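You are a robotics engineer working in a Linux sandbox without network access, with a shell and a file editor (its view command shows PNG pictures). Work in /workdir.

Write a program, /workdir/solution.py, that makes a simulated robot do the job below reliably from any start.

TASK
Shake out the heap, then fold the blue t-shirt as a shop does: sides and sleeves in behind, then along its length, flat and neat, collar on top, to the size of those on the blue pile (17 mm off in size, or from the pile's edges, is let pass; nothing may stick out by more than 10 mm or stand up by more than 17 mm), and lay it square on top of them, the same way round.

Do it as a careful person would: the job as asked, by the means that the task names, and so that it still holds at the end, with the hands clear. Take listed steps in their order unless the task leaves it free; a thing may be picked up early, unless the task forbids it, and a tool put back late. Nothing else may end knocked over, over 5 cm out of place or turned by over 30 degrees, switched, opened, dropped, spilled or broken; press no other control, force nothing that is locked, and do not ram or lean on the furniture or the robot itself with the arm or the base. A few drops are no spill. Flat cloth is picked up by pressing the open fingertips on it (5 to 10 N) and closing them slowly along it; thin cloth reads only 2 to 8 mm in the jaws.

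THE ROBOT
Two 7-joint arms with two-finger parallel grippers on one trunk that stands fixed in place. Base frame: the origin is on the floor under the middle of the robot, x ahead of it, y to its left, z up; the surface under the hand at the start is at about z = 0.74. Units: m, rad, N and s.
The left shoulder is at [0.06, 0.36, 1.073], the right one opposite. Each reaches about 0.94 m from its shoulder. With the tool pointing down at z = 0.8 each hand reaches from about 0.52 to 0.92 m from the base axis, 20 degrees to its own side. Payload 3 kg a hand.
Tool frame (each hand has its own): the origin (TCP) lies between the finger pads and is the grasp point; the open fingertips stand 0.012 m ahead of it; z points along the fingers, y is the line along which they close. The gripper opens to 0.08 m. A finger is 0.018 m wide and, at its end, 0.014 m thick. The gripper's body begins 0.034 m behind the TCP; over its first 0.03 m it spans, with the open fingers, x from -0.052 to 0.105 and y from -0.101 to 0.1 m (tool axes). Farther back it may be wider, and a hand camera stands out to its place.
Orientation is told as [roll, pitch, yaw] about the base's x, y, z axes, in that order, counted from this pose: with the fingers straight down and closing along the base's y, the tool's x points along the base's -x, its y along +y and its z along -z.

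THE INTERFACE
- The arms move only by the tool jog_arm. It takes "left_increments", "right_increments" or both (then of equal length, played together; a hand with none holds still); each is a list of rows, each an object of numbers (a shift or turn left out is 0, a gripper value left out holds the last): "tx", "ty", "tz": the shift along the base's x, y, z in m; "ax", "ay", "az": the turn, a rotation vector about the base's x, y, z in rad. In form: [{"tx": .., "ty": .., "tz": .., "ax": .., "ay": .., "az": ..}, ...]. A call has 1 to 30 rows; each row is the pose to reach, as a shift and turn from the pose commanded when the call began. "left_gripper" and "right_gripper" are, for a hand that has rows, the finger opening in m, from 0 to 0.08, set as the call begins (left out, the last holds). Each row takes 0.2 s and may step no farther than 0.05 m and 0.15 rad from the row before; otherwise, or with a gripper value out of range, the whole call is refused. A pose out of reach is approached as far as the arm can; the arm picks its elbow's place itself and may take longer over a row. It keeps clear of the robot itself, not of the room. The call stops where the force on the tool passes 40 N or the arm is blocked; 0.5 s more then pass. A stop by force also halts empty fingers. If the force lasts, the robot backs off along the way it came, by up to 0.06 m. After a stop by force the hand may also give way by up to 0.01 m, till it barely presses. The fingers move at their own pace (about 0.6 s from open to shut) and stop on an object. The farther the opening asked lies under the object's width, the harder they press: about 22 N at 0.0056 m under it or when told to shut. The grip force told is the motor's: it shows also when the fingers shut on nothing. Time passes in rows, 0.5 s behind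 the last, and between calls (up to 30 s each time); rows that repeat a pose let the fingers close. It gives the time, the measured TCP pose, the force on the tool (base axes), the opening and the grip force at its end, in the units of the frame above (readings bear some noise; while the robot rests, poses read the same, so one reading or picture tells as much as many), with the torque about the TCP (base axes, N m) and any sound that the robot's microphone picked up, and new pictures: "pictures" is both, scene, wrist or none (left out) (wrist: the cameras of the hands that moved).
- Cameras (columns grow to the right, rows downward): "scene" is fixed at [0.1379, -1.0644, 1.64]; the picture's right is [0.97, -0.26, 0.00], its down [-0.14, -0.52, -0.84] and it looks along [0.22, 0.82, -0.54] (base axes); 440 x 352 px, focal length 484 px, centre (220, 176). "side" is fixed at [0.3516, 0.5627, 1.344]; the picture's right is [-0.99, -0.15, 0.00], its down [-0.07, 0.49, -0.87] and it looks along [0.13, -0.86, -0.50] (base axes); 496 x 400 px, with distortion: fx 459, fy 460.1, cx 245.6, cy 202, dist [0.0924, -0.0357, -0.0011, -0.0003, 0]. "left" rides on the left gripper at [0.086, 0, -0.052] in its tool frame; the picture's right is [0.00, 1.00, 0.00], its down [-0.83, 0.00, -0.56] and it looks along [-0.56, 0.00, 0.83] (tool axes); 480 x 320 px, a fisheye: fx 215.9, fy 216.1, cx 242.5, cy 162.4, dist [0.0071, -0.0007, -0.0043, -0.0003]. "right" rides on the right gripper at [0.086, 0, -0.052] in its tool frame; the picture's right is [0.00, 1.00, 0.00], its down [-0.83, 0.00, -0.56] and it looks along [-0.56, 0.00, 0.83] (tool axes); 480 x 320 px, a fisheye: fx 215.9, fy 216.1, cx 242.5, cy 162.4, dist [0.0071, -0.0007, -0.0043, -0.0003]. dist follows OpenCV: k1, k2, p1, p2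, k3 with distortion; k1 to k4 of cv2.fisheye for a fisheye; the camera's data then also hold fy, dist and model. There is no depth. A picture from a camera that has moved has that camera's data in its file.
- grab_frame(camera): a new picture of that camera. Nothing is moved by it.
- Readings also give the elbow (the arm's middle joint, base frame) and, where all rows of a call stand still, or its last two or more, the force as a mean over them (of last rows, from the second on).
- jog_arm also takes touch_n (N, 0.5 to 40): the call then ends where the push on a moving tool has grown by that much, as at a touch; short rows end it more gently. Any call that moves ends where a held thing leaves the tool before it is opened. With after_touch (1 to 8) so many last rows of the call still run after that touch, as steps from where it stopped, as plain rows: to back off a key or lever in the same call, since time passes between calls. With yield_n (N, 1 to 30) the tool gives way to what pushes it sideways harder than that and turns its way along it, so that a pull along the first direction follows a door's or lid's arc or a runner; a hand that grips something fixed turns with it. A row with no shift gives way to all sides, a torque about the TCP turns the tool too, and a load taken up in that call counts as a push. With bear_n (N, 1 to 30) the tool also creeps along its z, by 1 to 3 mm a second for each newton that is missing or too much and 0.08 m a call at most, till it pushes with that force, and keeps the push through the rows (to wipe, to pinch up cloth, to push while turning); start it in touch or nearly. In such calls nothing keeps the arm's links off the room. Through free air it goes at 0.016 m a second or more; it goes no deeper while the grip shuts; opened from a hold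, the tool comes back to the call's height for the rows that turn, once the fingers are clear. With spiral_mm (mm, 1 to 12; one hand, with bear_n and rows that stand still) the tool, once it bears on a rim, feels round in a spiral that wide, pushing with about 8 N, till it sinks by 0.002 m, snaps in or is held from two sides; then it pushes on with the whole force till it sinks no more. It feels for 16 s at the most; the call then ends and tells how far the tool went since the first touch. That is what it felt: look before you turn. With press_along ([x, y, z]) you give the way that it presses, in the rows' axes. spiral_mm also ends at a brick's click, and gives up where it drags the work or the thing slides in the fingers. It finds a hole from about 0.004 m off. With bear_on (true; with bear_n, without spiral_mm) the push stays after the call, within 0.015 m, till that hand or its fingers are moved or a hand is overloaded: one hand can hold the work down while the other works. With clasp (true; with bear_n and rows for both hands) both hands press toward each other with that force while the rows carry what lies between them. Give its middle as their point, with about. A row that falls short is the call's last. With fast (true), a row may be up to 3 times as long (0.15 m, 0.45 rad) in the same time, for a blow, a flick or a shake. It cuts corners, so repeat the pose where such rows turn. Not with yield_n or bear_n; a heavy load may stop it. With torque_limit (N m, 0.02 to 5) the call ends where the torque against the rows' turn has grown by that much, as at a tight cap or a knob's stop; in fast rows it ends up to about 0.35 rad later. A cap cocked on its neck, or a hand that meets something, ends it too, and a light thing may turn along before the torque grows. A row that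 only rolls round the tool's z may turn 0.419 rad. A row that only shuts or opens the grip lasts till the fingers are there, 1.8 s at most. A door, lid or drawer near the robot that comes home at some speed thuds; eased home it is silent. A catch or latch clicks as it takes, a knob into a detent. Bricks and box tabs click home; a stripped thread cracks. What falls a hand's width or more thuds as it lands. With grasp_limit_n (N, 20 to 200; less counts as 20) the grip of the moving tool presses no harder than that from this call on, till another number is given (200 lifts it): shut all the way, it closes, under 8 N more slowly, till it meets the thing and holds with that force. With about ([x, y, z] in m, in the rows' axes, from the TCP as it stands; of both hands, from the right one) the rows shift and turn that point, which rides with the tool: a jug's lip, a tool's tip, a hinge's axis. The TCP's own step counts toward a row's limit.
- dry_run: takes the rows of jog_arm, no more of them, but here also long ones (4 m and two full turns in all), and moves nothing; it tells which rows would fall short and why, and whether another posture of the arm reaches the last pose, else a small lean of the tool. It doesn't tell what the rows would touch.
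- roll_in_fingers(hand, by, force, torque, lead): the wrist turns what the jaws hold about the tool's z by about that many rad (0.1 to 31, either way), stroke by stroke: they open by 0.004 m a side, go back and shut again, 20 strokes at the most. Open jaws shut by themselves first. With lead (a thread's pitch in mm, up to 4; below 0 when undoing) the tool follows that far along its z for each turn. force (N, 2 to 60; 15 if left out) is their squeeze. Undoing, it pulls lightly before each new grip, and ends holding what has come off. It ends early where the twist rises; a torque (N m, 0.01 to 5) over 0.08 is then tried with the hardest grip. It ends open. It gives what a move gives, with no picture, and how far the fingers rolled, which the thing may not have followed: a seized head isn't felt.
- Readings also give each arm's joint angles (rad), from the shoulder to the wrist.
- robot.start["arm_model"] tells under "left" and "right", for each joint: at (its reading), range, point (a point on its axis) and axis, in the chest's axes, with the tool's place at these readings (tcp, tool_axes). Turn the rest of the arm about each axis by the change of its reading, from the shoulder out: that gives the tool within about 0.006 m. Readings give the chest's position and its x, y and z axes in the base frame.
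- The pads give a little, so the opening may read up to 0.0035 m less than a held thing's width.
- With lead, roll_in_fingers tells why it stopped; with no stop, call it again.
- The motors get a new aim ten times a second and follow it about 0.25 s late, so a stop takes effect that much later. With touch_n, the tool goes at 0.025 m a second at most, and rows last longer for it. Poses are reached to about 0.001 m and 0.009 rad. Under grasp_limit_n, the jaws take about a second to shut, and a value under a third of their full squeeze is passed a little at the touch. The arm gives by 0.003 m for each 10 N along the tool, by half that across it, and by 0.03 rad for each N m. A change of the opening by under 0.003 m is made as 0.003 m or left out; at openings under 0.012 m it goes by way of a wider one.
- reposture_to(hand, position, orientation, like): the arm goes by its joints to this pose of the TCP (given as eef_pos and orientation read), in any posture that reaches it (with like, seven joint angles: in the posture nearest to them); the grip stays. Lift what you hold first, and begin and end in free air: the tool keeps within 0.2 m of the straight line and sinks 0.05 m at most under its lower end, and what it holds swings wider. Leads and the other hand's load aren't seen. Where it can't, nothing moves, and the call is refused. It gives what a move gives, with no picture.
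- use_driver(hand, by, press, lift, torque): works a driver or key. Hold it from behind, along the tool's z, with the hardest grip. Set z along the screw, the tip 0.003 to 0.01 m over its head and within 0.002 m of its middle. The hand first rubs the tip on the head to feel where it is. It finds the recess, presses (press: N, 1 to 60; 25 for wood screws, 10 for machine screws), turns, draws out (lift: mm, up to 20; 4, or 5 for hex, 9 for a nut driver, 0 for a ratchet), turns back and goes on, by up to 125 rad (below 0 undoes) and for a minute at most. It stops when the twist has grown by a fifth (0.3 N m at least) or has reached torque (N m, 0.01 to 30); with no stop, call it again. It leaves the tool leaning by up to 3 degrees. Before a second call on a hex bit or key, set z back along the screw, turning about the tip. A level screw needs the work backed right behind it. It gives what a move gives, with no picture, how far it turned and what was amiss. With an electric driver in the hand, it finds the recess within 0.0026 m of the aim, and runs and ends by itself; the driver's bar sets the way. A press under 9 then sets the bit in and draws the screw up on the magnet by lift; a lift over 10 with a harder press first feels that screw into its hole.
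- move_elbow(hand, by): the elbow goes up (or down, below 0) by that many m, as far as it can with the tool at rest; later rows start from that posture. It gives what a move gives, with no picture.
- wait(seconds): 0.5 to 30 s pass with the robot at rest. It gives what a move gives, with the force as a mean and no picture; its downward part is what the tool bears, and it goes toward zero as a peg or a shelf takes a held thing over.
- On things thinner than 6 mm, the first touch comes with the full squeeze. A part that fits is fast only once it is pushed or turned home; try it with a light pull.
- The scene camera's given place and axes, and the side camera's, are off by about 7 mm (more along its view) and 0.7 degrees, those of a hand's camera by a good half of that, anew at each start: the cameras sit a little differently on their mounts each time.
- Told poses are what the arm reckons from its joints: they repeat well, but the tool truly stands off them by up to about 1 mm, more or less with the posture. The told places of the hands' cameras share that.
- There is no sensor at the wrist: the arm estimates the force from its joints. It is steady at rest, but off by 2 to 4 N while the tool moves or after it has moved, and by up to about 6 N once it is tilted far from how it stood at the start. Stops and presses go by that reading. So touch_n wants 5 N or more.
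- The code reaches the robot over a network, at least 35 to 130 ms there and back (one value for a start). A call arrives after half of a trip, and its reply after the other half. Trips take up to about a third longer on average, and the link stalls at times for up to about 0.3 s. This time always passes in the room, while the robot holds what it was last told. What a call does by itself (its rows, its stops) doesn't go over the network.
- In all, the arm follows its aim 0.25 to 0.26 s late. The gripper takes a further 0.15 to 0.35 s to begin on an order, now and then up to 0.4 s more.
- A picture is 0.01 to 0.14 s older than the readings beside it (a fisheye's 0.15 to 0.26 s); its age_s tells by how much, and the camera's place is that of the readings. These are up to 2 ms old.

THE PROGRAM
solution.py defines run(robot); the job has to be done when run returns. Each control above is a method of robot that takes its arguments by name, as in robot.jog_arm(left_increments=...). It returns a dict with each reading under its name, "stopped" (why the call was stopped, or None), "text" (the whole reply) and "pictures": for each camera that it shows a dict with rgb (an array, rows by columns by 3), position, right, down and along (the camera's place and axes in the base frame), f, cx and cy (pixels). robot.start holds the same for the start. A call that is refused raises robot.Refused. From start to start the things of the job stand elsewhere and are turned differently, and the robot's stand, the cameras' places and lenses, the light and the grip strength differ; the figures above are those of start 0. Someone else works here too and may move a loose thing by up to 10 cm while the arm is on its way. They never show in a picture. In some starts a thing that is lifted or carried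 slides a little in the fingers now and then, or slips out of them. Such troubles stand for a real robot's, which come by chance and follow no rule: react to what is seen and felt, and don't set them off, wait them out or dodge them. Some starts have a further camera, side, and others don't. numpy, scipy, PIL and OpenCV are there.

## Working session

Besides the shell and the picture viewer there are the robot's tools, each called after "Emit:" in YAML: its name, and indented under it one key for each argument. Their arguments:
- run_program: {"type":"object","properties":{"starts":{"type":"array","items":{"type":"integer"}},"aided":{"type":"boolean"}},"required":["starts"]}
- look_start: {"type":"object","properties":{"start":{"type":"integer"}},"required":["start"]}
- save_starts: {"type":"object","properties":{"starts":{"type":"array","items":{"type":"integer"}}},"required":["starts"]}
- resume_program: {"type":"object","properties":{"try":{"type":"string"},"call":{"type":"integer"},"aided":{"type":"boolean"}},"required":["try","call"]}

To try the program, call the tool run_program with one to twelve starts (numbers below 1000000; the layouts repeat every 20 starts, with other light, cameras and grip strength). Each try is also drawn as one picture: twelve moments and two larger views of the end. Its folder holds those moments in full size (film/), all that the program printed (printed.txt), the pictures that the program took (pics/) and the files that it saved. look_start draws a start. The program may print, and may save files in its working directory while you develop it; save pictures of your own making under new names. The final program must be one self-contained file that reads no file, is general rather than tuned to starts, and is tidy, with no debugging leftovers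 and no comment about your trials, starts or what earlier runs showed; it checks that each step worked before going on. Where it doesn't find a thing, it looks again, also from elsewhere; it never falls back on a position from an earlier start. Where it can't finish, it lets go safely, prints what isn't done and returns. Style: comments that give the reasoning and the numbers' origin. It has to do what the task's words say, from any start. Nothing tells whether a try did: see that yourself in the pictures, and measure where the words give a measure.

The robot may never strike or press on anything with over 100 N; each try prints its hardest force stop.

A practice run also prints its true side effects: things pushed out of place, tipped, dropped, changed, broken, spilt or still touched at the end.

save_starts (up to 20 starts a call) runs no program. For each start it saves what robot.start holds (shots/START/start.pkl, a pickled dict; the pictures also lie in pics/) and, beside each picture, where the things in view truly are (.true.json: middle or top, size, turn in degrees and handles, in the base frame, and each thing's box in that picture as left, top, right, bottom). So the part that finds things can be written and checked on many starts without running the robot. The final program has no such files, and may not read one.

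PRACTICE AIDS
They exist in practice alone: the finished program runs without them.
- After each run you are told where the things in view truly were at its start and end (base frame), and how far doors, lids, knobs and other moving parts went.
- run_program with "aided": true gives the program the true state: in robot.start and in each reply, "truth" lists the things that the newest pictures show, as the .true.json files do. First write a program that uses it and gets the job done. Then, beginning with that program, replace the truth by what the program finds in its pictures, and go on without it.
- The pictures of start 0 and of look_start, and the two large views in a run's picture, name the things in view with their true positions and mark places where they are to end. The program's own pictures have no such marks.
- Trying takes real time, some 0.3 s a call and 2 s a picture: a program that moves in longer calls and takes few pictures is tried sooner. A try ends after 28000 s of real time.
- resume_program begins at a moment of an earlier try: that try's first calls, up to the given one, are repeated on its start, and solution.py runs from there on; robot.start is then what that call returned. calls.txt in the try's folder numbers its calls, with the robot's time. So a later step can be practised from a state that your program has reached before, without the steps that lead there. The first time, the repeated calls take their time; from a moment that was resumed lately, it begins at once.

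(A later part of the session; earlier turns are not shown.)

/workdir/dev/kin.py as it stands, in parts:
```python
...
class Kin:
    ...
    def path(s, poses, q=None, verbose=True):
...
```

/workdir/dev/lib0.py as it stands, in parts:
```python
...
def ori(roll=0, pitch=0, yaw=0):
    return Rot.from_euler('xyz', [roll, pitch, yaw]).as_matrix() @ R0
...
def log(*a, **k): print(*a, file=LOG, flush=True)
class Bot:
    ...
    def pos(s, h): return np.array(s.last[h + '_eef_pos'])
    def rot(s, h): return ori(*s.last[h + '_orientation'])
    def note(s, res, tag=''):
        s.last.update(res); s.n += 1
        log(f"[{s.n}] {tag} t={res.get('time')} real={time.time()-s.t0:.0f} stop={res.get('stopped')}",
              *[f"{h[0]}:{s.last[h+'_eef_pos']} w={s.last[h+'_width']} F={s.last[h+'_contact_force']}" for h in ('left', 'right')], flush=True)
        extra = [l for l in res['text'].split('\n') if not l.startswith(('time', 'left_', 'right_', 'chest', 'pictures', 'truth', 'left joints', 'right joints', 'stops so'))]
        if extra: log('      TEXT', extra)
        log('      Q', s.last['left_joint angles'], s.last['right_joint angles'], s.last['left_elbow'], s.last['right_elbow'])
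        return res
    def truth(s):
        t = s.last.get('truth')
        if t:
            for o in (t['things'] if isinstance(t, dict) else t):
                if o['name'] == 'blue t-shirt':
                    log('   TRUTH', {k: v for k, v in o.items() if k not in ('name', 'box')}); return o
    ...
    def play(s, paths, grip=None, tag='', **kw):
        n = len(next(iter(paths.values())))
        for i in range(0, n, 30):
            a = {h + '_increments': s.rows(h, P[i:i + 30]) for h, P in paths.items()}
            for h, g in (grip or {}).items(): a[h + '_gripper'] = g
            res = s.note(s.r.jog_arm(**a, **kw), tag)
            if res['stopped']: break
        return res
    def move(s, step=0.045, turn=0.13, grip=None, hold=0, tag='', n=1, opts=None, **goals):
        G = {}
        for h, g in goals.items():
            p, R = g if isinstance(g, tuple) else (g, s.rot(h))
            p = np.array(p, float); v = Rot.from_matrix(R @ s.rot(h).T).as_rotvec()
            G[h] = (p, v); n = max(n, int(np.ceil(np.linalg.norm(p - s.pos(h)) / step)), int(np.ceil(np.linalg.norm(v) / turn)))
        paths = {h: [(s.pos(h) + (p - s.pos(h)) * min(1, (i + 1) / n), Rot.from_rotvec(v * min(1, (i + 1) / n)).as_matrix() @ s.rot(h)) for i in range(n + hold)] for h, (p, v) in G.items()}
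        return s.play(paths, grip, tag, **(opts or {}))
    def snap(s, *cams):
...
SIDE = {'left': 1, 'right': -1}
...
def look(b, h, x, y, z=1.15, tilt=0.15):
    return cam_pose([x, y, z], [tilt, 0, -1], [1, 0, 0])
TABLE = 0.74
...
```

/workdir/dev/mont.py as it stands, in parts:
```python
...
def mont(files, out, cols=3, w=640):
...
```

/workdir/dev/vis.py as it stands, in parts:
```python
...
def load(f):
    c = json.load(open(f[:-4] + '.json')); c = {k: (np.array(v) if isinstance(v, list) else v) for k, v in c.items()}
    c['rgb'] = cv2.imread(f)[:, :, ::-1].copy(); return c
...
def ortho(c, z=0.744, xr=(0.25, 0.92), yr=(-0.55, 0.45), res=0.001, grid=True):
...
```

```bash
cd /workdir; cut -c1-260 runs/009_start0/log.txt | grep -v '^      Q' | head -120; ls runs/009_start0/pics; cat dev/mont.py dev/vis.py
```

```text
[1]  t=113.4 real=2 stop=None l:[0.5545, 0.2189, 1.1363] w=0.08 F=[0.1, 1.5, -1.6] r:[0.5544, -0.0808, 1.1367] w=0.08 F=[-1.1, 2.6, -1.5]
[2] reset t=115.0 real=4 stop=None l:[0.5547, 0.2195, 1.1365] w=0.08 F=[0.6, -0.4, -1.8] r:[0.5544, -0.0808, 1.1367] w=0.08 F=[0.1, 0.4, -2.5]
[3] reset t=115.8 real=5 stop=None l:[0.5547, 0.2193, 1.1364] w=0.08 F=[0.5, -0.1, -1.8] r:[0.5549, -0.0799, 1.1365] w=0.08 F=[0.7, 1.1, -1.4]
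[6] snap ('left', 'right', 'side') t=115.8 real=8
   TRUTH {'centre': [0.545, 0.083, 0.745], 'corners': [[0.419, 0.301, 0.757], [0.428, -0.13, 0.769], [0.769, -0.086, 0.752], [0.776, 0.223, 0.746]], 'top_z': 0.77, 'own_corners': [[0.769, -0.086, 0.752], [0.769, 0.219, 0.753], [0.413, 0.29, 0.757], [0.438, -0.
   TRUTH {'centre': [0.545, 0.083, 0.745], 'corners': [[0.419, 0.301, 0.757], [0.428, -0.13, 0.769], [0.769, -0.086, 0.752], [0.776, 0.223, 0.746]], 'top_z': 0.77, 'own_corners': [[0.769, -0.086, 0.752], [0.769, 0.219, 0.753], [0.413, 0.29, 0.757], [0.438, -0.
[7]  t=120.9 real=12 stop=None l:[0.7609, 0.2189, 0.8291] w=0.0305 F=[-0.2, -0.1, -2.1] r:[0.4545, 0.2814, 0.8302] w=0.0305 F=[-0.7, 2.4, -1.8]
[8]  t=122.2 real=16 stop=None l:[0.7611, 0.2201, 0.7601] w=0.0305 F=[1.4, 0.7, -0.4] r:[0.4553, 0.2818, 0.7598] w=0.0305 F=[-0.7, 0.3, -0.9]
[9] bear t=123.9 real=26 stop=None l:[0.7619, 0.2203, 0.7544] w=0.0302 F=[-1.4, 1.3, 6.5] r:[0.4558, 0.2829, 0.7554] w=0.0295 F=[-1.6, 2.1, 6.9]
[10] shut t=129.4 real=60 stop=None l:[0.7623, 0.2193, 0.7547] w=0.0025 F=[-0.7, -0.6, 6.8] r:[0.456, 0.2834, 0.755] w=0.0035 F=[-1.4, -1.3, 6.6]
[11] arc t=133.1 real=84 stop=None l:[0.7546, 0.1199, 0.7584] w=0.0025 F=[1.2, 0.2, 2.8] r:[0.4655, 0.0834, 0.7596] w=0.0032 F=[-1.6, 0.3, 0.3]
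[12]  t=134.2 real=92 stop=None l:[0.7546, 0.1203, 0.7575] w=0.0195 F=[1.0, -0.7, 1.6] r:[0.4655, 0.0832, 0.7588] w=0.0203 F=[-0.2, 0.3, 0.7]
[14] snap ('left', 'right') t=134.2 real=96
   TRUTH {'centre': [0.548, 0.067, 0.746], 'corners': [[0.357, 0.185, 0.75], [0.45, -0.137, 0.764], [0.775, -0.071, 0.752], [0.781, 0.173, 0.742]], 'top_z': 0.772, 'own_corners': [[0.775, -0.071, 0.752], [0.764, 0.117, 0.756], [0.439, 0.095, 0.764], [0.446, -0
[15]  t=136.4 real=109 stop=None l:[0.751, 0.07, 0.7573] w=0.0198 F=[1.2, 1.3, 0.9] r:[0.4628, 0.0334, 0.7587] w=0.0195 F=[0.8, 0.0, 1.0]
[17] snap ('left', 'right') t=136.4 real=113
   TRUTH {'centre': [0.546, 0.03, 0.747], 'corners': [[0.356, 0.137, 0.749], [0.445, -0.145, 0.764], [0.766, -0.11, 0.75], [0.778, 0.124, 0.742]], 'top_z': 0.771, 'own_corners': [[0.766, -0.11, 0.75], [0.76, 0.065, 0.755], [0.437, 0.043, 0.765], [0.442, -0.139
[18]  t=137.6 real=119 stop=None l:[0.7516, 0.0699, 0.8375] w=0.0195 F=[0.8, -0.3, -0.2] r:[0.4627, 0.0337, 0.8387] w=0.0198 F=[0.5, -0.6, -1.0]
[19]  t=138.9 real=120 stop=None l:[0.5549, 0.2192, 1.1361] w=0.08 F=[0.4, 0.2, -1.4] r:[0.5543, -0.0804, 1.1348] w=0.0795 F=[-1.3, 0.2, -1.5]
[20] reset t=142.0 real=124 stop=None l:[0.5548, 0.2195, 1.1359] w=0.08 F=[0.2, -0.4, -2.4] r:[0.5546, -0.0802, 1.1352] w=0.0795 F=[-0.7, 0.7, -1.1]
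[21] reset t=142.8 real=125 stop=None l:[0.5549, 0.2194, 1.1359] w=0.08 F=[0.5, -0.4, -2.4] r:[0.5549, -0.0791, 1.1355] w=0.0795 F=[-2.4, 1.2, -0.3]
[24] snap ('left', 'right', 'side') t=142.8 real=128
   TRUTH {'centre': [0.546, 0.029, 0.746], 'corners': [[0.356, 0.137, 0.749], [0.445, -0.145, 0.764], [0.766, -0.11, 0.75], [0.777, 0.127, 0.742]], 'top_z': 0.771, 'own_corners': [[0.766, -0.11, 0.75], [0.759, 0.062, 0.755], [0.441, 0.012, 0.765], [0.442, -0.1
   TRUTH {'centre': [0.546, 0.029, 0.746], 'corners': [[0.356, 0.137, 0.749], [0.445, -0.145, 0.764], [0.766, -0.11, 0.75], [0.777, 0.127, 0.742]], 'top_z': 0.771, 'own_corners': [[0.766, -0.11, 0.75], [0.759, 0.062, 0.755], [0.441, 0.012, 0.765], [0.442, -0.1
frame [0.76839591 0.04698172] [-0.99988355  0.01526057] [0.01526057 0.99988355]
[25]  t=144.9 real=132 stop=None l:[0.5149, 0.0434, 0.9785] w=0.03 F=[0.4, -0.7, -0.3] r:[0.6614, -0.0917, 0.9683] w=0.0297 F=[-1.0, 1.3, -0.6]
      TEXT ['left hand out of reach, approached as far as the arm can: row 6 (row 6: the arm would meet the other arm; short by 0.015 m and 0.017 rad)']
[26]  t=145.8 real=135 stop=None l:[0.5143, 0.0408, 0.9744] w=0.03 F=[0.9, 0.4, 0.2] r:[0.6704, -0.0919, 0.9482] w=0.0297 F=[-0.4, 2.7, -1.6]
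      TEXT ['left hand out of reach, approached as far as the arm can: row 1 (row 1: the arm would meet the other arm; short by 0.022 m and 0.017 rad)']
[27] bear t=147.0 real=136 stop=None l:[0.5124, 0.04, 0.9661] w=0.03 F=[-0.7, 0.0, 0.0] r:[0.6688, -0.0928, 0.938] w=0.0297 F=[-1.1, 2.2, -0.2]
[28] shut t=148.3 real=138 stop=None l:[0.5111, 0.0407, 0.9611] w=0.0 F=[-0.7, -1.1, -0.4] r:[0.6674, -0.0926, 0.9345] w=0.0 F=[-0.9, 2.6, -0.7]
[29] arc t=151.5 real=142 stop=None l:[0.4677, 0.0543, 0.801] w=0.0 F=[0.2, 0.2, -0.4] r:[0.7448, -0.007, 0.8068] w=0.0 F=[-0.1, 2.1, -1.1]
      TEXT ['right hand out of reach, approached as far as the arm can: row 13 (row 13: the arm is stretched; short by 0.011 m and 0.0 rad)']
[30]  t=152.6 real=143 stop=None l:[0.4672, 0.0543, 0.8006] w=0.02 F=[1.0, 0.3, -0.4] r:[0.7447, -0.0069, 0.8063] w=0.02 F=[-0.3, 2.7, 0.2]
[32] snap ('left', 'right') t=152.6 real=146
   TRUTH {'centre': [0.546, 0.029, 0.746], 'corners': [[0.356, 0.137, 0.749], [0.445, -0.145, 0.764], [0.766, -0.11, 0.75], [0.777, 0.127, 0.742]], 'top_z': 0.771, 'own_corners': [[0.766, -0.11, 0.75], [0.759, 0.062, 0.755], [0.441, 0.012, 0.765], [0.442, -0.1
[33]  t=153.5 real=147 stop=None l:[0.4676, 0.0636, 0.8003] w=0.02 F=[0.9, -1.5, -1.0] r:[0.7439, -0.0049, 0.806] w=0.02 F=[-0.6, 2.7, -1.5]
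      TEXT ['right hand out of reach, approached as far as the arm can: row 1 (row 1: the arm is stretched; short by 0.008 m and 0.0 rad)']
[35] snap ('left', 'right') t=153.5 real=149
   TRUTH {'centre': [0.546, 0.029, 0.746], 'corners': [[0.356, 0.137, 0.749], [0.445, -0.145, 0.764], [0.766, -0.11, 0.75], [0.777, 0.127, 0.742]], 'top_z': 0.771, 'own_corners': [[0.766, -0.11, 0.75], [0.759, 0.062, 0.755], [0.441, 0.012, 0.765], [0.442, -0.1
[36]  t=154.6 real=150 stop=None l:[0.4679, 0.064, 0.8803] w=0.02 F=[-0.2, 0.3, -1.6] r:[0.7442, -0.0052, 0.8869] w=0.02 F=[-0.2, 1.2, -1.2]
[37]  t=156.5 real=153 stop=None l:[0.5546, 0.2199, 1.1358] w=0.08 F=[-0.6, -1.0, -0.5] r:[0.5541, -0.0797, 1.1355] w=0.08 F=[0.3, 2.2, 0.5]
[38] reset t=157.2 real=153 stop=None l:[0.5548, 0.2199, 1.1355] w=0.08 F=[-0.8, -0.8, -1.4] r:[0.5547, -0.0794, 1.1354] w=0.08 F=[1.0, 2.8, 1.0]
[39] reset t=158.1 real=154 stop=None l:[0.5547, 0.22, 1.1355] w=0.08 F=[-0.9, -0.9, -1.4] r:[0.555, -0.0785, 1.1357] w=0.08 F=[-1.2, 2.3, 0.2]
[42] snap ('left', 'right', 'side') t=158.1 real=157
   TRUTH {'centre': [0.546, 0.029, 0.746], 'corners': [[0.356, 0.137, 0.749], [0.445, -0.145, 0.764], [0.766, -0.11, 0.75], [0.777, 0.127, 0.742]], 'top_z': 0.771, 'own_corners': [[0.766, -0.11, 0.75], [0.759, 0.062, 0.755], [0.441, 0.012, 0.765], [0.442, -0.1
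   TRUTH {'centre': [0.546, 0.029, 0.746], 'corners': [[0.356, 0.137, 0.749], [0.445, -0.145, 0.764], [0.766, -0.11, 0.75], [0.777, 0.127, 0.742]], 'top_z': 0.771, 'own_corners': [[0.766, -0.11, 0.75], [0.759, 0.062, 0.755], [0.441, 0.012, 0.765], [0.442, -0.1
[43]  t=161.6 real=161 stop=None l:[0.3705, 0.1238, 0.8306] w=0.036 F=[0.1, 1.5, -0.7] r:[0.3684, -0.021, 0.8299] w=0.0365 F=[1.4, -1.2, -0.3]
[44]  t=162.8 real=166 stop=None l:[0.3719, 0.1238, 0.7591] w=0.036 F=[-1.0, -0.4, 1.0] r:[0.3692, -0.0203, 0.7595] w=0.0365 F=[0.0, -0.1, -0.3]
[45] bear t=164.0 real=173 stop=None l:[0.3721, 0.1237, 0.7557] w=0.0357 F=[0.3, 0.9, 6.9] r:[0.3696, -0.02, 0.7545] w=0.036 F=[-3.6, 0.9, 7.0]
[47] snap ('left', 'right') t=164.0 real=176
   TRUTH {'centre': [0.546, 0.03, 0.746], 'corners': [[0.357, 0.138, 0.745], [0.445, -0.147, 0.765], [0.766, -0.11, 0.75], [0.777, 0.127, 0.742]], 'top_z': 0.771, 'own_corners': [[0.766, -0.11, 0.75], [0.759, 0.062, 0.755], [0.441, 0.012, 0.765], [0.442, -0.14
[48] shut t=169.7 real=212 stop=None l:[0.3727, 0.1229, 0.7558] w=0.0085 F=[3.1, -0.2, 6.9] r:[0.3703, -0.0192, 0.7545] w=0.0018 F=[-0.1, 0.1, 7.1]
[49] arc t=175.5 real=250 stop=None l:[0.76, 0.1189, 0.771] w=0.0022 F=[0.6, -0.2, 0.3] r:[0.7578, -0.0271, 0.7704] w=0.0018 F=[-2.6, 1.7, -2.9]
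[50]  t=176.6 real=259 stop=None l:[0.7599, 0.1188, 0.7712] w=0.0203 F=[0.7, -0.2, 0.1] r:[0.7577, -0.0273, 0.7705] w=0.0198 F=[-2.9, 1.8, -2.8]
[52] snap ('left', 'right') t=176.6 real=262
   TRUTH {'centre': [0.665, 0.035, 0.752], 'corners': [[0.576, 0.145, 0.761], [0.571, -0.091, 0.746], [0.758, -0.111, 0.751], [0.761, 0.134, 0.742]], 'top_z': 0.788, 'own_corners': [[0.758, -0.111, 0.751], [0.749, 0.073, 0.755], [0.675, 0.047, 0.745], [0.609, 
[53]  t=178.8 real=275 stop=stopped in row 5 (left hand): the arm was blocked (arm near the other arm); the commanded pose is now the measured one l:[0.7883, 0.1178, 0.7706] w=0.0203 F=[-0.4, 0.5, -0.6] r:[0.7865, -0.0285, 0.7705] w=0.0198 F=[0.9, 0.7, -4.0]
      TEXT ['right hand out of reach, approached as far as the arm can: row 4 (row 4: the arm is stretched; short by 0.009 m and 0.0 rad)', 'stopped in row 5 (left hand): the arm was blocked (arm near the other arm); the commanded pose is now the measured one'
[55] snap ('left', 'right') t=178.8 real=278
   TRUTH {'centre': [0.666, 0.035, 0.752], 'corners': [[0.576, 0.145, 0.761], [0.571, -0.091, 0.746], [0.758, -0.111, 0.751], [0.771, 0.137, 0.763]], 'top_z': 0.799, 'own_corners': [[0.758, -0.111, 0.751], [0.75, 0.073, 0.754], [0.675, 0.047, 0.745], [0.609, -
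[56]  t=179.9 real=285 stop=None l:[0.7881, 0.1176, 0.8504] w=0.0203 F=[0.9, 0.4, -1.2] r:[0.7868, -0.0281, 0.8506] w=0.0198 F=[-0.8, 1.9, -3.1]
[57]  t=181.6 real=287 stop=None l:[0.6551, 0.22, 1.1359] w=0.08 F=[0.0, 0.7, -2.3] r:[0.6554, -0.0792, 1.1374] w=0.08 F=[1.2, 2.9, -1.3]
[58] reset t=184.0 real=290 stop=None l:[0.6551, 0.2201, 1.1359] w=0.08 F=[-0.1, 0.0, -2.1] r:[0.6547, -0.0798, 1.137] w=0.08 F=[-1.6, 1.4, 0.0]
[59] reset t=184.9 real=291 stop=None l:[0.6552, 0.2201, 1.1356] w=0.08 F=[-0.6, -0.6, -1.8] r:[0.6546, -0.0788, 1.1368] w=0.08 F=[-0.4, 0.2, -0.8]
[62] snap ('left', 'right', 'side') t=184.9 real=295
   TRUTH {'centre': [0.666, 0.035, 0.752], 'corners': [[0.576, 0.145, 0.761], [0.571, -0.091, 0.746], [0.758, -0.111, 0.751], [0.772, 0.137, 0.763]], 'top_z': 0.799, 'own_corners': [[0.758, -0.111, 0.751], [0.75, 0.073, 0.754], [0.675, 0.047, 0.745], [0.609, -
   TRUTH {'centre': [0.666, 0.035, 0.752], 'corners': [[0.576, 0.145, 0.761], [0.571, -0.091, 0.746], [0.758, -0.111, 0.751], [0.772, 0.137, 0.763]], 'top_z': 0.799, 'own_corners': [[0.758, -0.111, 0.751], [0.75, 0.073, 0.754], [0.675, 0.047, 0.745], [0.609, -
108_side.json
108_side.png
112_left.json
112_left.png
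113_right.json
113_right.png
114_side.json
114_side.png
123_left.json
123_left.png
124_right.json
124_right.png
127_left.json
127_left.png
128_right.json
128_right.png
133_left.json
133_left.png
134_right.json
134_right.png
135_side.json
135_side.png
144_left.json
144_left.png
145_right.json
145_right.png
147_left.json
147_left.png
148_right.json
148_right.png
153_left.json
153_left.png
154_right.json
154_right.png
155_side.json
155_side.png
160_left.json
160_left.png
161_right.json
161_right.png
166_left.json
166_left.png
167_right.json
167_right.png
169_left.json
169_left.png
170_right.json
170_right.png
176_left.json
176_left.png
177_right.json
177_right.png
178_side.json
178_side.png
import sys, cv2, numpy as np, os
def mont(files, out, cols=3, w=640):
    ims = []
    for f in files:
        im = cv2.imread(f) if isinstance(f, str) else f
        im = cv2.resize(im, (w, int(im.shape[0] * w / im.shape[1])), interpolation=cv2.INTER_CUBIC if im.shape[1] < w else cv2.INTER_AREA)
        if isinstance(f, str): cv2.putText(im, os.path.basename(f)[:-4], (3, 14), 0, 0.5, (0, 255, 255), 1)
        ims.append(im)
    rows = []
    for i in range(0, len(ims), cols):
        r = ims[i:i + cols]; h = max(a.shape[0] for a in r)
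        r = [np.pad(a, ((0, h - a.shape[0]), (0, 0), (0, 0))) for a in r]; r += [np.zeros((h, w, 3), np.uint8)] * (cols - len(r))
        rows.append(np.hstack(r))
    cv2.imwrite(out, np.vstack(rows))
if __name__ == '__main__':
    mont(sys.argv[3:], '/workdir/view/m.png', int(sys.argv[1]), int(sys.argv[2]))
import json, numpy as np, cv2
def load(f):
    c = json.load(open(f[:-4] + '.json')); c = {k: (np.array(v) if isinstance(v, list) else v) for k, v in c.items()}
    c['rgb'] = cv2.imread(f)[:, :, ::-1].copy(); return c
def project(c, P):
    d = np.asarray(P, float) - c['position']; x, y, z = d @ c['right'], d @ c['down'], d @ c['along']
    if c.get('model') == 'fisheye':
        r = np.hypot(x, y) + 1e-12; t = np.arctan2(r, z); k = c['dist']; t2 = t * t
        s = t * (1 + t2 * (k[0] + t2 * (k[1] + t2 * (k[2] + t2 * k[3])))) / r
        u, v = x * s, y * s
    else:
        u, v = x / z, y / z
        if 'dist' in c:
            k = c['dist']; r2 = u * u + v * v; f = 1 + k[0] * r2 + k[1] * r2 * r2; u, v = u * f, v * f
    return np.stack([c['f'] * u + c['cx'], c.get('fy', c['f']) * v + c['cy']], -1)
def ortho(c, z=0.744, xr=(0.25, 0.92), yr=(-0.55, 0.45), res=0.001, grid=True):
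    xs = np.arange(xr[1], xr[0], -res); ys = np.arange(yr[1], yr[0], -res)
    X, Y = np.meshgrid(xs, ys, indexing='ij'); uv = project(c, np.stack([X, Y, np.full_like(X, z)], -1)).astype(np.float32)
    im = cv2.remap(c['rgb'], uv[..., 0], uv[..., 1], cv2.INTER_CUBIC)[:, :, ::-1].copy()
    if grid:
        for x in np.arange(np.ceil(xr[0] * 10) / 10, xr[1], 0.1):
            for y in np.arange(np.ceil(yr[0] * 10) / 10, yr[1], 0.1):
                cv2.drawMarker(im, (int(round((yr[1] - y) / res)), int(round((xr[1] - x) / res))), (0, 255, 255), cv2.MARKER_CROSS, 5)
            cv2.putText(im, '%.1f' % x, (0, int((xr[1] - x) / res)), 0, 0.4, (0, 255, 255))
        for y in np.arange(np.ceil(yr[0] * 10) / 10, yr[1], 0.1): cv2.putText(im, '%.1f' % y, (int((yr[1] - y) / res), 10), 0, 0.4, (0, 255, 255))
    return im
```

View /workdir/runs/009_start0/film.png

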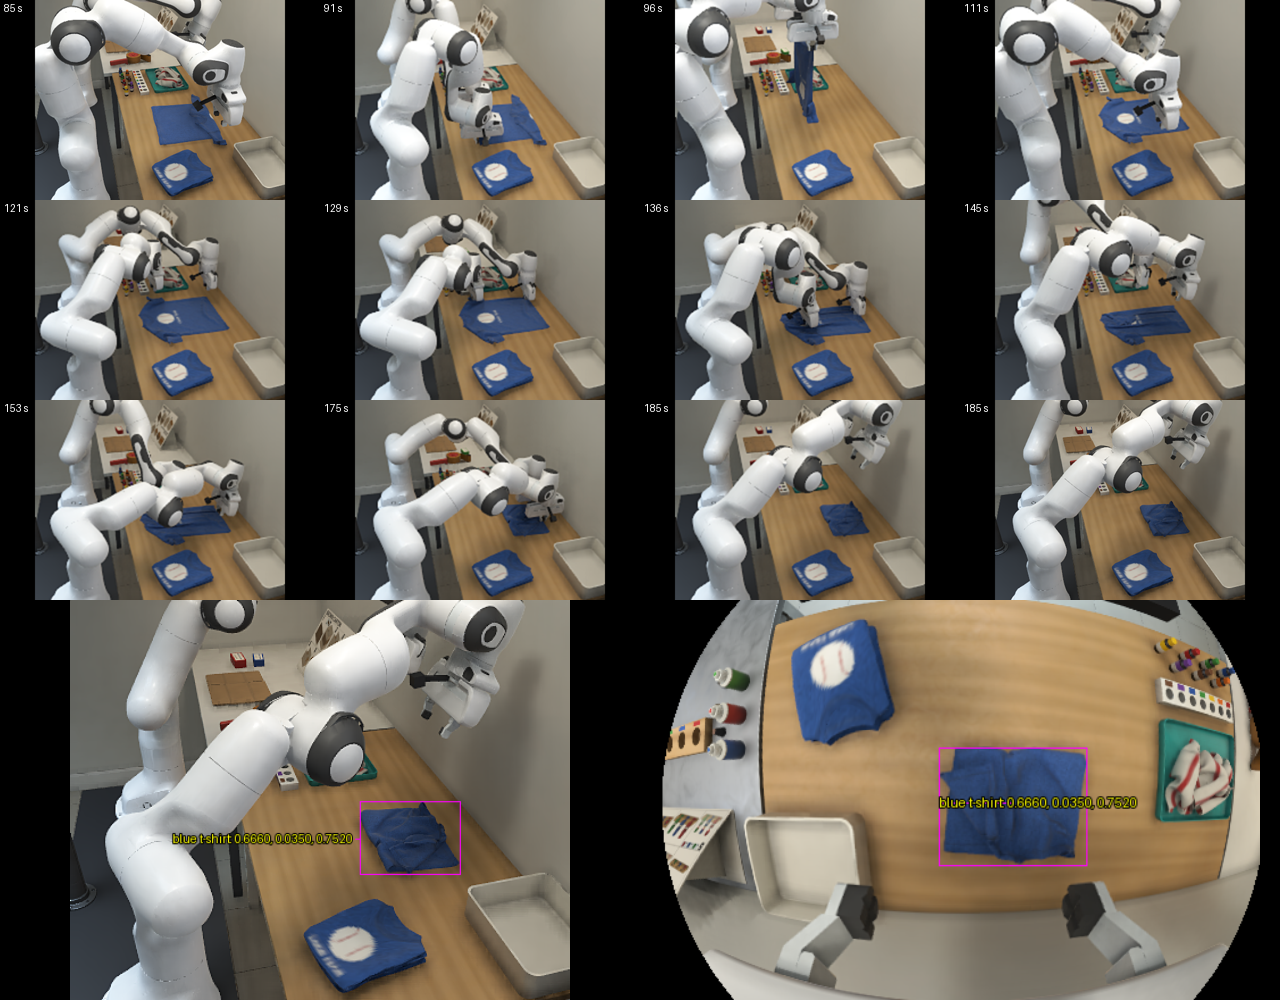

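```bash
cd /workdir; cat > /tmp/a.py <<'E'
import sys; sys.path.insert(0,'dev')
from vis import *; from mont import mont
d='runs/009_start0/pics/'
ims=[ortho(load(d+f),xr=(0.3,0.85),yr=(-0.2,0.35)) for f in ['112_left.png','133_left.png','176_left.png']]
mont(ims+[d+'123_left.png',d+'124_right.png',d+'127_left.png',d+'128_right.png',d+'166_left.png',d+'169_left.png'],'view/m.png',3,550)
E
python3 /tmp/a.py
```

```text
(no output)
```

View /workdir/view/m.png

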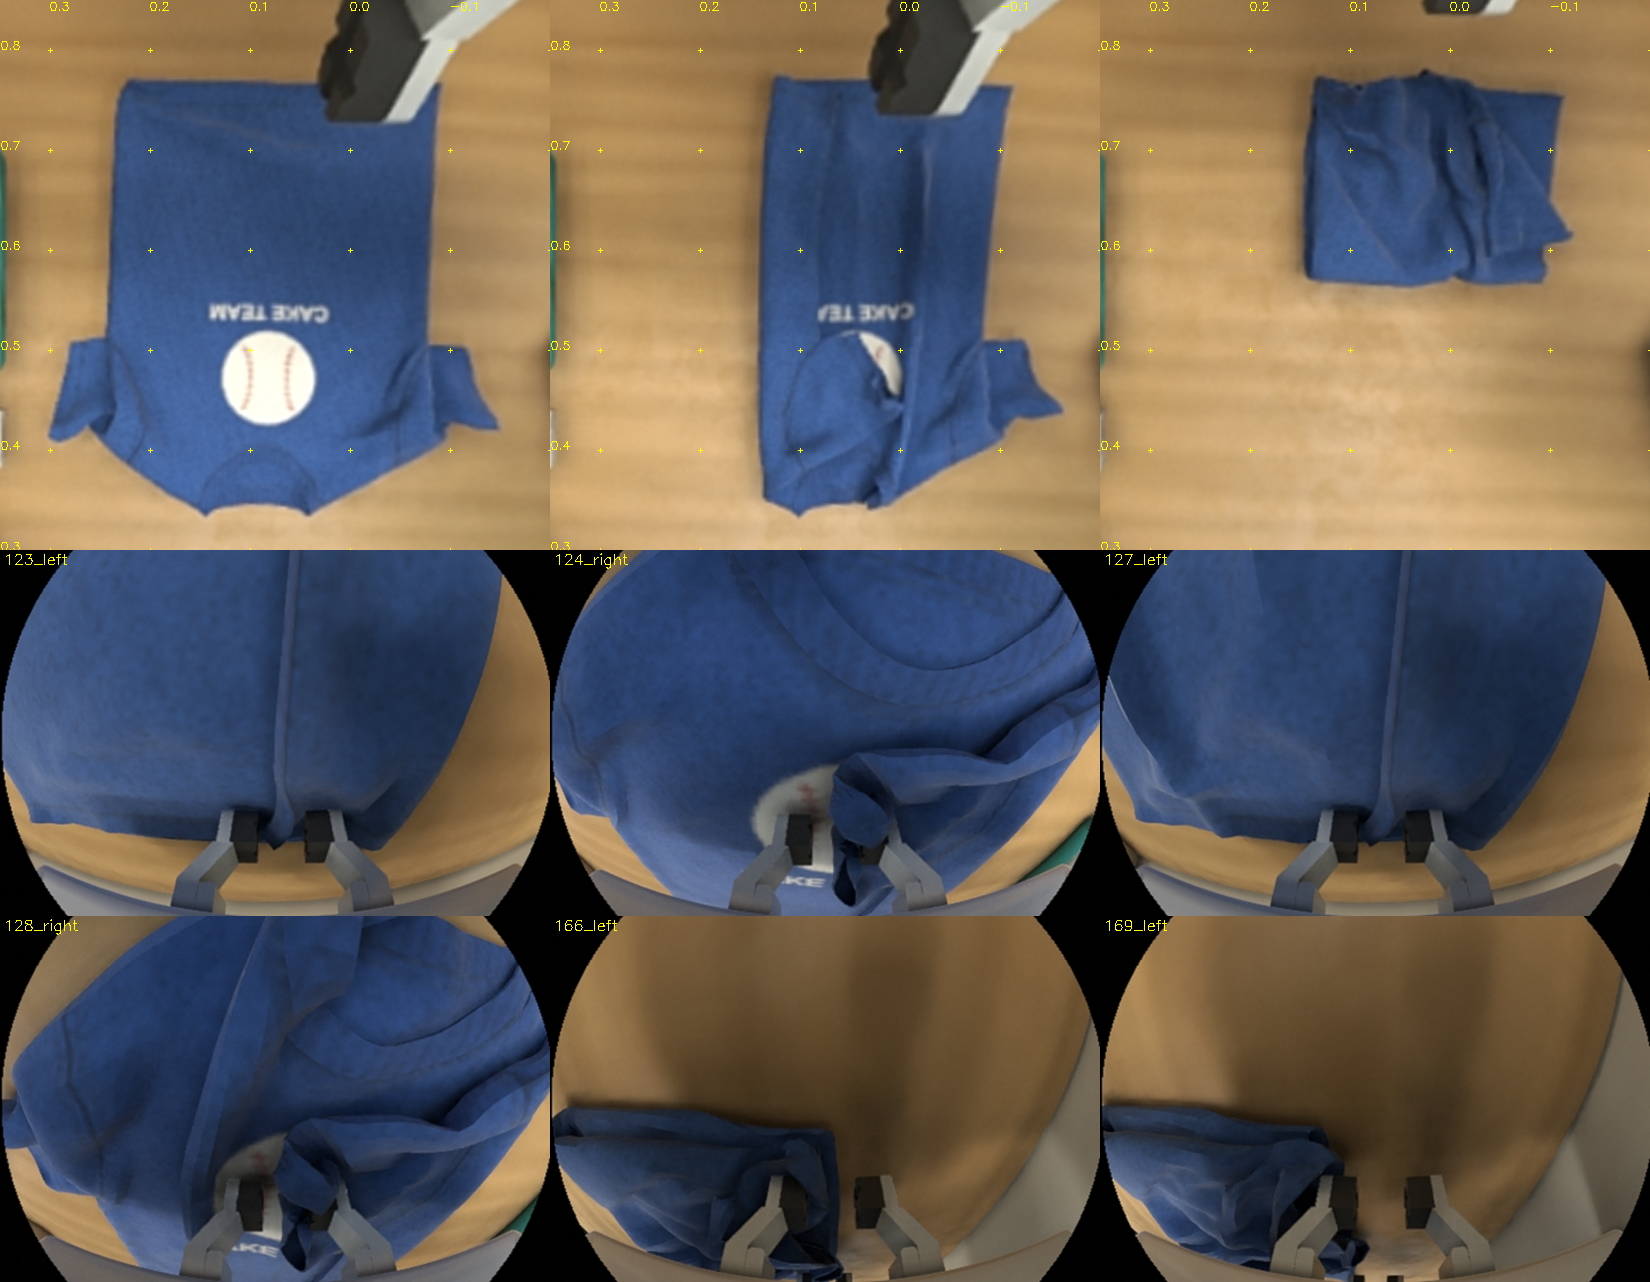

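```bash
cd /workdir; cat > dev/e8.py <<'E'

def reset(b, h):
    p = b.pos(h); az = np.arctan2(p[1] - 0.36 * SIDE[h], p[0] - 0.06) * -SIDE[h]
    yaw = b.last[h + '_orientation'][2] * -SIDE[h]
    like = [float(az), 0.1, 0.0, 1.7, 0.0, 1.6, float(az - yaw)]
    try: b.note(b.r.reposture_to(hand=h, position=b.last[h + '_eef_pos'], orientation=b.last[h + '_orientation'], like=like), 'reset')
    except b.r.Refused as e: log('REFUSED', e)
def view(b, x=0.55, y=0.07, z=1.22):
    b.move(left=look(b, 'left', x, y + 0.15, z), right=look(b, 'right', x, y - 0.15, z), grip={'left': 0.08, 'right': 0.08}, step=0.1, turn=0.3, opts=dict(fast=True))
    reset(b, 'left'); reset(b, 'right')
    b.snap('left', 'right', 'side'); return b.truth()
def arc(b, ends, rise, n=16):
    P = {}
    for h, end in ends.items():
        p = b.pos(h); end = np.array(end)
        P[h] = [(p + (end - p) * (1 - np.cos(t)) / 2 + [0, 0, rise * np.linalg.norm(end - p) / 2 * np.sin(t)], b.rot(h)) for t in np.linspace(0, np.pi, n)[1:]]
    b.play(P, tag='arc')
def sweep(b, d, w=0.03, lift=0.008, up=0.05):
    b.move(**{h: b.pos(h) for h in SIDE}, grip={h: w for h in SIDE})
    b.play({h: [(b.pos(h) + np.array(d) * t + [0, 0, lift * min(1, 4 * t)], b.rot(h)) for t in np.linspace(0, 1, 5)[1:]] + [(b.pos(h) + d + [0, 0, up * t], b.rot(h)) for t in (0.5, 1)] for h in SIDE})
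def sidefold(b, at, s, sleeve):
    far, near = ('left', 'right') if s > 0 else ('right', 'left')
    b.move(**{far: ([0.55, 0.38 * s, 1.0], ori()), near: ([0.45, 0, 0.9], ori())}, step=0.1, turn=0.3, opts=dict(fast=True))
    b.move(**{near: ([*sleeve[:2], 0.80], ori(0, 0, 0.15 * s))}, grip={near: 0.03})
    p = at(0.148 * s, 0.016, 0)
    b.move(**{far: ([0.72, 0.3 * s, 0.95], ori())}, grip={far: 0.03})
    b.move(**{far: ([p[0], p[1], 0.85], ori())})
    b.move(**{far: [p[0], p[1], 0.759], near: [*sleeve[:2], 0.759]}, step=0.03)
    b.move(**{h: b.pos(h) for h in SIDE}, hold=2, opts=dict(bear_n=7), tag='bear')
    b.move(**{h: b.pos(h) for h in SIDE}, grip={h: 0 for h in SIDE}, opts=dict(bear_n=7, grasp_limit_n=60), tag='shut')
    arc(b, {far: at(0.047 * s, 0.016, 0.026), near: at(-0.003 * s, 0.303, 0.03)}, 0.6)
    sweep(b, (at(-0.03 * s, 0, 0) - at(0, 0, 0)))
    b.move(**{far: ([0.65, 0.3 * s, 1.0], ori())})
    b.move(**{near: ([0.5, -0.1 * s, 1.0], ori())})
def run(robot):
    b = Bot(robot); H = np.pi / 2
    o = view(b)
    O = np.array([0.769, 0.071]); v = np.array([-0.9985, 0.055]); u = np.array([0.055, 0.9985])
    at = lambda a, c, z: np.r_[O + a * u + c * v, TABLE + z]
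    sidefold(b, at, 1, [0.455, 0.282])
    o = view(b)
    A = np.array(o['own_corners'][0][:2]); N = np.array(o['neck'][:2]); D = np.array(o['own_corners'][3][:2])
    a = np.arctan2(*(N - A)[::-1]) + np.arctan2(0.157, 0.42); v = np.array([np.cos(a), np.sin(a)]); u = np.array([v[1], -v[0]]); O = A + 0.157 * u
    log('frame', O, v, u)
    sidefold(b, at, -1, D + [0.035, 0.017])
    o = view(b)
E
cat dev/lib0.py dev/e8.py > solution.py
```

```text
(no output)
```

Emit:
resume_program:
  try: "007_start0"
  call: 83
  aided: true

```text
start 0: the program ran to its end; ended at 172 s after 42 calls; force stops 0; side effects: none; picture: runs/010_start0/film.png
truly, at the start (base frame, m): blue t-shirt middle [0.42, -0.087, 0.774], its own corners (two of the hem, then the upper outer ends) [[0.409, -0.12, 0.741], [0.398, -0.063, 0.742], [0.411, 0.026, 0.741], [0.463, -0.14, 0.741]], the middle of its top edge [0.415, -0.062, 0.797], 18% lying open; folded blue t-shirt middle [0.438, -0.314, 0.771], turned -75.0 degrees; icing bottle middle [0.548, -0.59, 0.791], turned -90.0 degrees; icing bottle middle [0.468, -0.59, 0.791], turned -90.0 degrees; folded blue t-shirt middle [0.448, -0.302, 0.75], turned -77.0 degrees; icing bottle middle [0.388, -0.59, 0.791], turned -90.0 degrees; grass nozzle middle [0.498, -0.66, 0.756], turned -90.0 degrees; star nozzle middle [0.438, -0.66, 0.759], turned -90.0 degrees; washing basket middle [0.773, -0.37, 0.777], turned -90.0 degrees; round nozzle middle [0.378, -0.66, 0.758], turned -90.0 degrees
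truly, at the end (base frame, m): blue t-shirt middle [0.553, 0.084, 0.748], its own corners (two of the hem, then the upper outer ends) [[0.774, 0.052, 0.757], [0.768, 0.09, 0.755], [0.446, 0.046, 0.756], [0.482, 0.097, 0.764]], the middle of its top edge [0.358, 0.095, 0.744], 52% lying open
```

```bash
cd /workdir; cat > dev/show.py <<'E'
import sys, glob; sys.path.insert(0,'/workdir/dev')
from vis import *; from mont import mont
# usage: show.py run cols width spec...   spec: NNN (raw) or oNNN (ortho)
d=glob.glob('/workdir/runs/%s*'%sys.argv[1])[0]+'/pics/'
ims=[]; xr=(0.28,0.86); yr=(-0.22,0.36); z=0.744
for s in sys.argv[4:]:
    if s.startswith('r='): v=list(map(float,s[2:].split(','))); xr=v[:2]; yr=v[2:4]; z=v[4] if len(v)>4 else z; continue
    f=glob.glob(d+'%03d_*.png'%int(s.lstrip('o')))[0]
    ims.append(ortho(load(f),z=z,xr=xr,yr=yr) if s[0]=='o' else f)
mont(ims,'/workdir/view/m.png',int(sys.argv[2]),int(sys.argv[3]))
E
cat > dev/lg.sh <<'E'
#!/bin/bash
grep -v '^      Q' /workdir/runs/$1*/log.txt | awk '!(/TRUTH/ && $0==p){print} {p=$0}' | sed -e 's/stop=None //' -e "s/'corners'.*'top_z'/top_z/" | cut -c1-${2:-230}
E
chmod +x dev/lg.sh; dev/lg.sh 010; ls runs/010*/pics/*.png | xargs -n1 basename | tr '\n' ' '; tail -3 runs/010*/calls.txt | cut -c1-200
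```

```text
[1]  t=113.2 real=3 l:[0.604, 0.2178, 1.1373] w=0.08 F=[0.4, 0.0, -0.3] r:[0.6039, -0.0823, 1.1361] w=0.08 F=[-0.2, 2.1, -1.2]
[2] reset t=115.6 real=5 l:[0.6037, 0.2175, 1.1374] w=0.08 F=[0.8, -0.7, -2.0] r:[0.6038, -0.0825, 1.1363] w=0.08 F=[-0.8, 0.8, -1.0]
[3] reset t=117.1 real=7 l:[0.6036, 0.2174, 1.1374] w=0.08 F=[0.7, -0.6, -1.9] r:[0.6037, -0.0825, 1.1363] w=0.08 F=[0.7, 2.0, -0.2]
[6] snap ('left', 'right', 'side') t=117.1 real=11
   TRUTH {'centre': [0.545, 0.083, 0.745], top_z: 0.77, 'own_corners': [[0.769, -0.086, 0.752], [0.769, 0.219, 0.753], [0.413, 0.29, 0.757], [0.438, -0.127, 0.75]], 'lies_open': 0.94, 'neck': [0.349, 0.094, 0.743]}
[7]  t=118.8 real=12 l:[0.5499, 0.381, 0.9996] w=0.08 F=[0.0, 0.2, -2.1] r:[0.4491, 0.0007, 0.9005] w=0.08 F=[-2.0, 0.8, -0.8]
[8]  t=120.8 real=14 l:[0.5499, 0.3798, 1.0003] w=0.08 F=[-0.3, -1.3, -1.6] r:[0.4562, 0.2809, 0.7996] w=0.0305 F=[0.5, 2.1, -1.3]
[9]  t=122.3 real=16 l:[0.7201, 0.2999, 0.9495] w=0.0297 F=[-0.1, 1.6, -1.5] r:[0.4554, 0.2808, 0.7997] w=0.0305 F=[-0.1, 0.6, -0.4]
[10]  t=123.7 real=18 l:[0.7616, 0.2202, 0.8505] w=0.0297 F=[1.1, -0.4, -1.5] r:[0.4562, 0.2803, 0.7992] w=0.0305 F=[-0.4, 2.4, -0.6]
[11]  t=125.0 real=24 l:[0.7614, 0.2198, 0.7588] w=0.0297 F=[0.5, -0.8, 0.6] r:[0.4546, 0.2827, 0.7595] w=0.0305 F=[-0.6, -0.2, -1.1]
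[12] bear t=127.0 real=35 l:[0.7619, 0.2197, 0.7544] w=0.0297 F=[-1.1, 0.0, 6.3] r:[0.4552, 0.2845, 0.7551] w=0.0293 F=[-1.0, 0.1, 4.7]
[13] shut t=128.1 real=43 l:[0.762, 0.2193, 0.7544] w=0.003 F=[0.1, -0.5, 5.7] r:[0.4562, 0.2841, 0.7549] w=0.003 F=[-1.0, -1.1, 6.4]
[14] arc t=131.7 real=65 l:[0.7544, 0.119, 0.7617] w=0.003 F=[-0.5, 0.6, 0.7] r:[0.4654, 0.0839, 0.764] w=0.003 F=[-0.1, 1.7, -0.1]
[15]  t=132.8 real=73 l:[0.7544, 0.1191, 0.7615] w=0.03 F=[-0.6, 0.4, -0.3] r:[0.4644, 0.0837, 0.7638] w=0.03 F=[-1.0, 0.0, -0.8]
[16]  t=134.6 real=81 l:[0.7527, 0.09, 0.8106] w=0.03 F=[0.5, 0.7, -1.2] r:[0.4636, 0.0529, 0.8132] w=0.03 F=[-0.1, 2.9, -2.3]
[17]  t=136.5 real=85 l:[0.6506, 0.2988, 1.0009] w=0.03 F=[-1.0, -0.3, -0.7] r:[0.4633, 0.0533, 0.8132] w=0.03 F=[-0.4, 1.2, -2.8]
[18]  t=138.4 real=87 l:[0.6505, 0.2988, 1.0006] w=0.03 F=[0.4, 0.0, -1.4] r:[0.4999, -0.1, 1.0002] w=0.03 F=[-1.3, 1.2, -0.4]
[19]  t=140.2 real=89 l:[0.6049, 0.2202, 1.136] w=0.08 F=[0.6, 0.4, -0.8] r:[0.6045, -0.0799, 1.1358] w=0.0798 F=[-1.7, 1.2, 1.2]
[20] reset t=141.0 real=90 l:[0.6047, 0.2204, 1.1361] w=0.08 F=[0.6, 0.4, -0.9] r:[0.6045, -0.0799, 1.1357] w=0.0798 F=[-1.6, 1.2, 1.2]
[21] reset t=141.8 real=91 l:[0.6047, 0.2204, 1.1361] w=0.08 F=[0.5, 0.5, -0.8] r:[0.6045, -0.0799, 1.1358] w=0.0798 F=[-1.6, 1.2, 1.2]
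[24] snap ('left', 'right', 'side') t=141.8 real=94
   TRUTH {'centre': [0.549, 0.061, 0.745], top_z: 0.771, 'own_corners': [[0.776, -0.076, 0.752], [0.765, 0.1, 0.755], [0.441, 0.046, 0.757], [0.444, -0.13, 0.751]], 'lies_open': 0.75, 'neck': [0.354, 0.097, 0.744]}
frame [0.78091802 0.08092295] [-0.99950925  0.03132498] [0.03132498 0.99950925]
[25]  t=144.2 real=96 l:[0.451, 0.0008, 0.8993] w=0.08 F=[0.0, -1.1, -0.9] r:[0.5506, -0.3782, 0.9998] w=0.0798 F=[-1.0, -1.2, -2.4]
[26]  t=145.5 real=98 l:[0.4783, -0.1132, 0.8004] w=0.0305 F=[0.3, 1.2, 0.0] r:[0.5506, -0.3783, 1.0001] w=0.0798 F=[0.2, 1.8, -0.9]
[27]  t=147.9 real=100 l:[0.4783, -0.1127, 0.8003] w=0.0305 F=[-0.5, -0.6, -0.4] r:[0.7189, -0.3027, 0.9508] w=0.03 F=[-1.6, 0.5, -1.5]
[28]  t=150.4 real=103 l:[0.4781, -0.1131, 0.8004] w=0.0305 F=[0.9, 0.8, -1.2] r:[0.7608, -0.0664, 0.8494] w=0.03 F=[1.1, 0.4, -0.4]
[29]  t=152.5 real=110 l:[0.4787, -0.1138, 0.7596] w=0.0305 F=[0.1, 0.5, -0.3] r:[0.7608, -0.0664, 0.7588] w=0.03 F=[-0.2, 1.3, -2.9]
[30] bear t=153.7 real=116 l:[0.4792, -0.1146, 0.7541] w=0.0305 F=[-0.8, 1.5, 5.1] r:[0.7622, -0.0656, 0.7547] w=0.03 F=[-2.4, 1.9, 7.2]
[31] shut t=155.0 real=125 l:[0.4796, -0.1148, 0.7541] w=0.0025 F=[1.0, 2.5, 6.4] r:[0.762, -0.065, 0.7548] w=0.0025 F=[-0.7, 1.9, 9.3]
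[32] arc t=159.4 real=155 l:[0.4774, 0.0919, 0.7782] w=0.0025 F=[0.6, -0.4, -0.5] r:[0.7605, 0.0288, 0.7713] w=0.0025 F=[-0.4, -0.9, -2.9]
      TEXT ['right hand out of reach, approached as far as the arm can: row 14 (row 14: the arm is stretched; short by 0.005 m and 0.0 rad)']
[33]  t=161.3 real=167 l:[0.4774, 0.0921, 0.7781] w=0.0295 F=[-0.7, 0.1, -1.4] r:[0.7606, 0.0285, 0.77] w=0.0295 F=[-0.7, 1.5, -1.6]
[34]  t=162.1 real=171 l:[0.4777, 0.0993, 0.7861] w=0.0295 F=[0.3, 1.6, -0.7] r:[0.7597, 0.0305, 0.7721] w=0.0295 F=[-1.0, -0.9, -1.4]
      TEXT ['right hand out of reach, approached as far as the arm can: row 1 (row 1: the arm is stretched; short by 0.009 m and 0.0 rad)']
[35]  t=165.1 real=187 l:[0.4776, 0.099, 0.7861] w=0.0295 F=[0.9, 0.3, -0.1] r:[0.6493, -0.3004, 1.0001] w=0.0295 F=[-0.2, 1.3, -0.5]
[36]  t=166.7 real=195 l:[0.4998, 0.1011, 0.9996] w=0.0295 F=[0.0, 0.6, -1.9] r:[0.6502, -0.2998, 0.9998] w=0.0295 F=[3.4, 1.2, -1.5]
[37]  t=168.5 real=197 l:[0.6045, 0.2195, 1.136] w=0.08 F=[-0.4, 0.3, -0.1] r:[0.6049, -0.0805, 1.1363] w=0.08 F=[-1.0, 1.7, 0.2]
[38] reset t=169.3 real=199 l:[0.6046, 0.2194, 1.136] w=0.08 F=[-0.4, 0.3, -0.2] r:[0.605, -0.0807, 1.1363] w=0.08 F=[-1.0, 1.7, 0.1]
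[39] reset t=171.4 real=202 l:[0.6045, 0.2196, 1.1361] w=0.08 F=[0.6, -0.8, -1.0] r:[0.605, -0.0806, 1.1364] w=0.08 F=[0.2, 0.2, -2.4]
[42] snap ('left', 'right', 'side') t=171.4 real=205
   TRUTH {'centre': [0.553, 0.084, 0.748], top_z: 0.785, 'own_corners': [[0.774, 0.052, 0.757], [0.768, 0.09, 0.755], [0.446, 0.046, 0.756], [0.482, 0.097, 0.764]], 'lies_open': 0.52, 'neck': [0.358, 0.095, 0.744]}
109_side.png 114_left.png 115_right.png 116_side.png 135_left.png 136_right.png 137_side.png 156_left.png 157_right.png 158_side.png 123 171.4 s grab_frame
124 171.5 s grab_frame
125 171.6 s grab_frame
```

```bash
cd /workdir; python3 dev/show.py 010 3 560 o114 o135 o157 116 137 158
```

```text
(no output)
```

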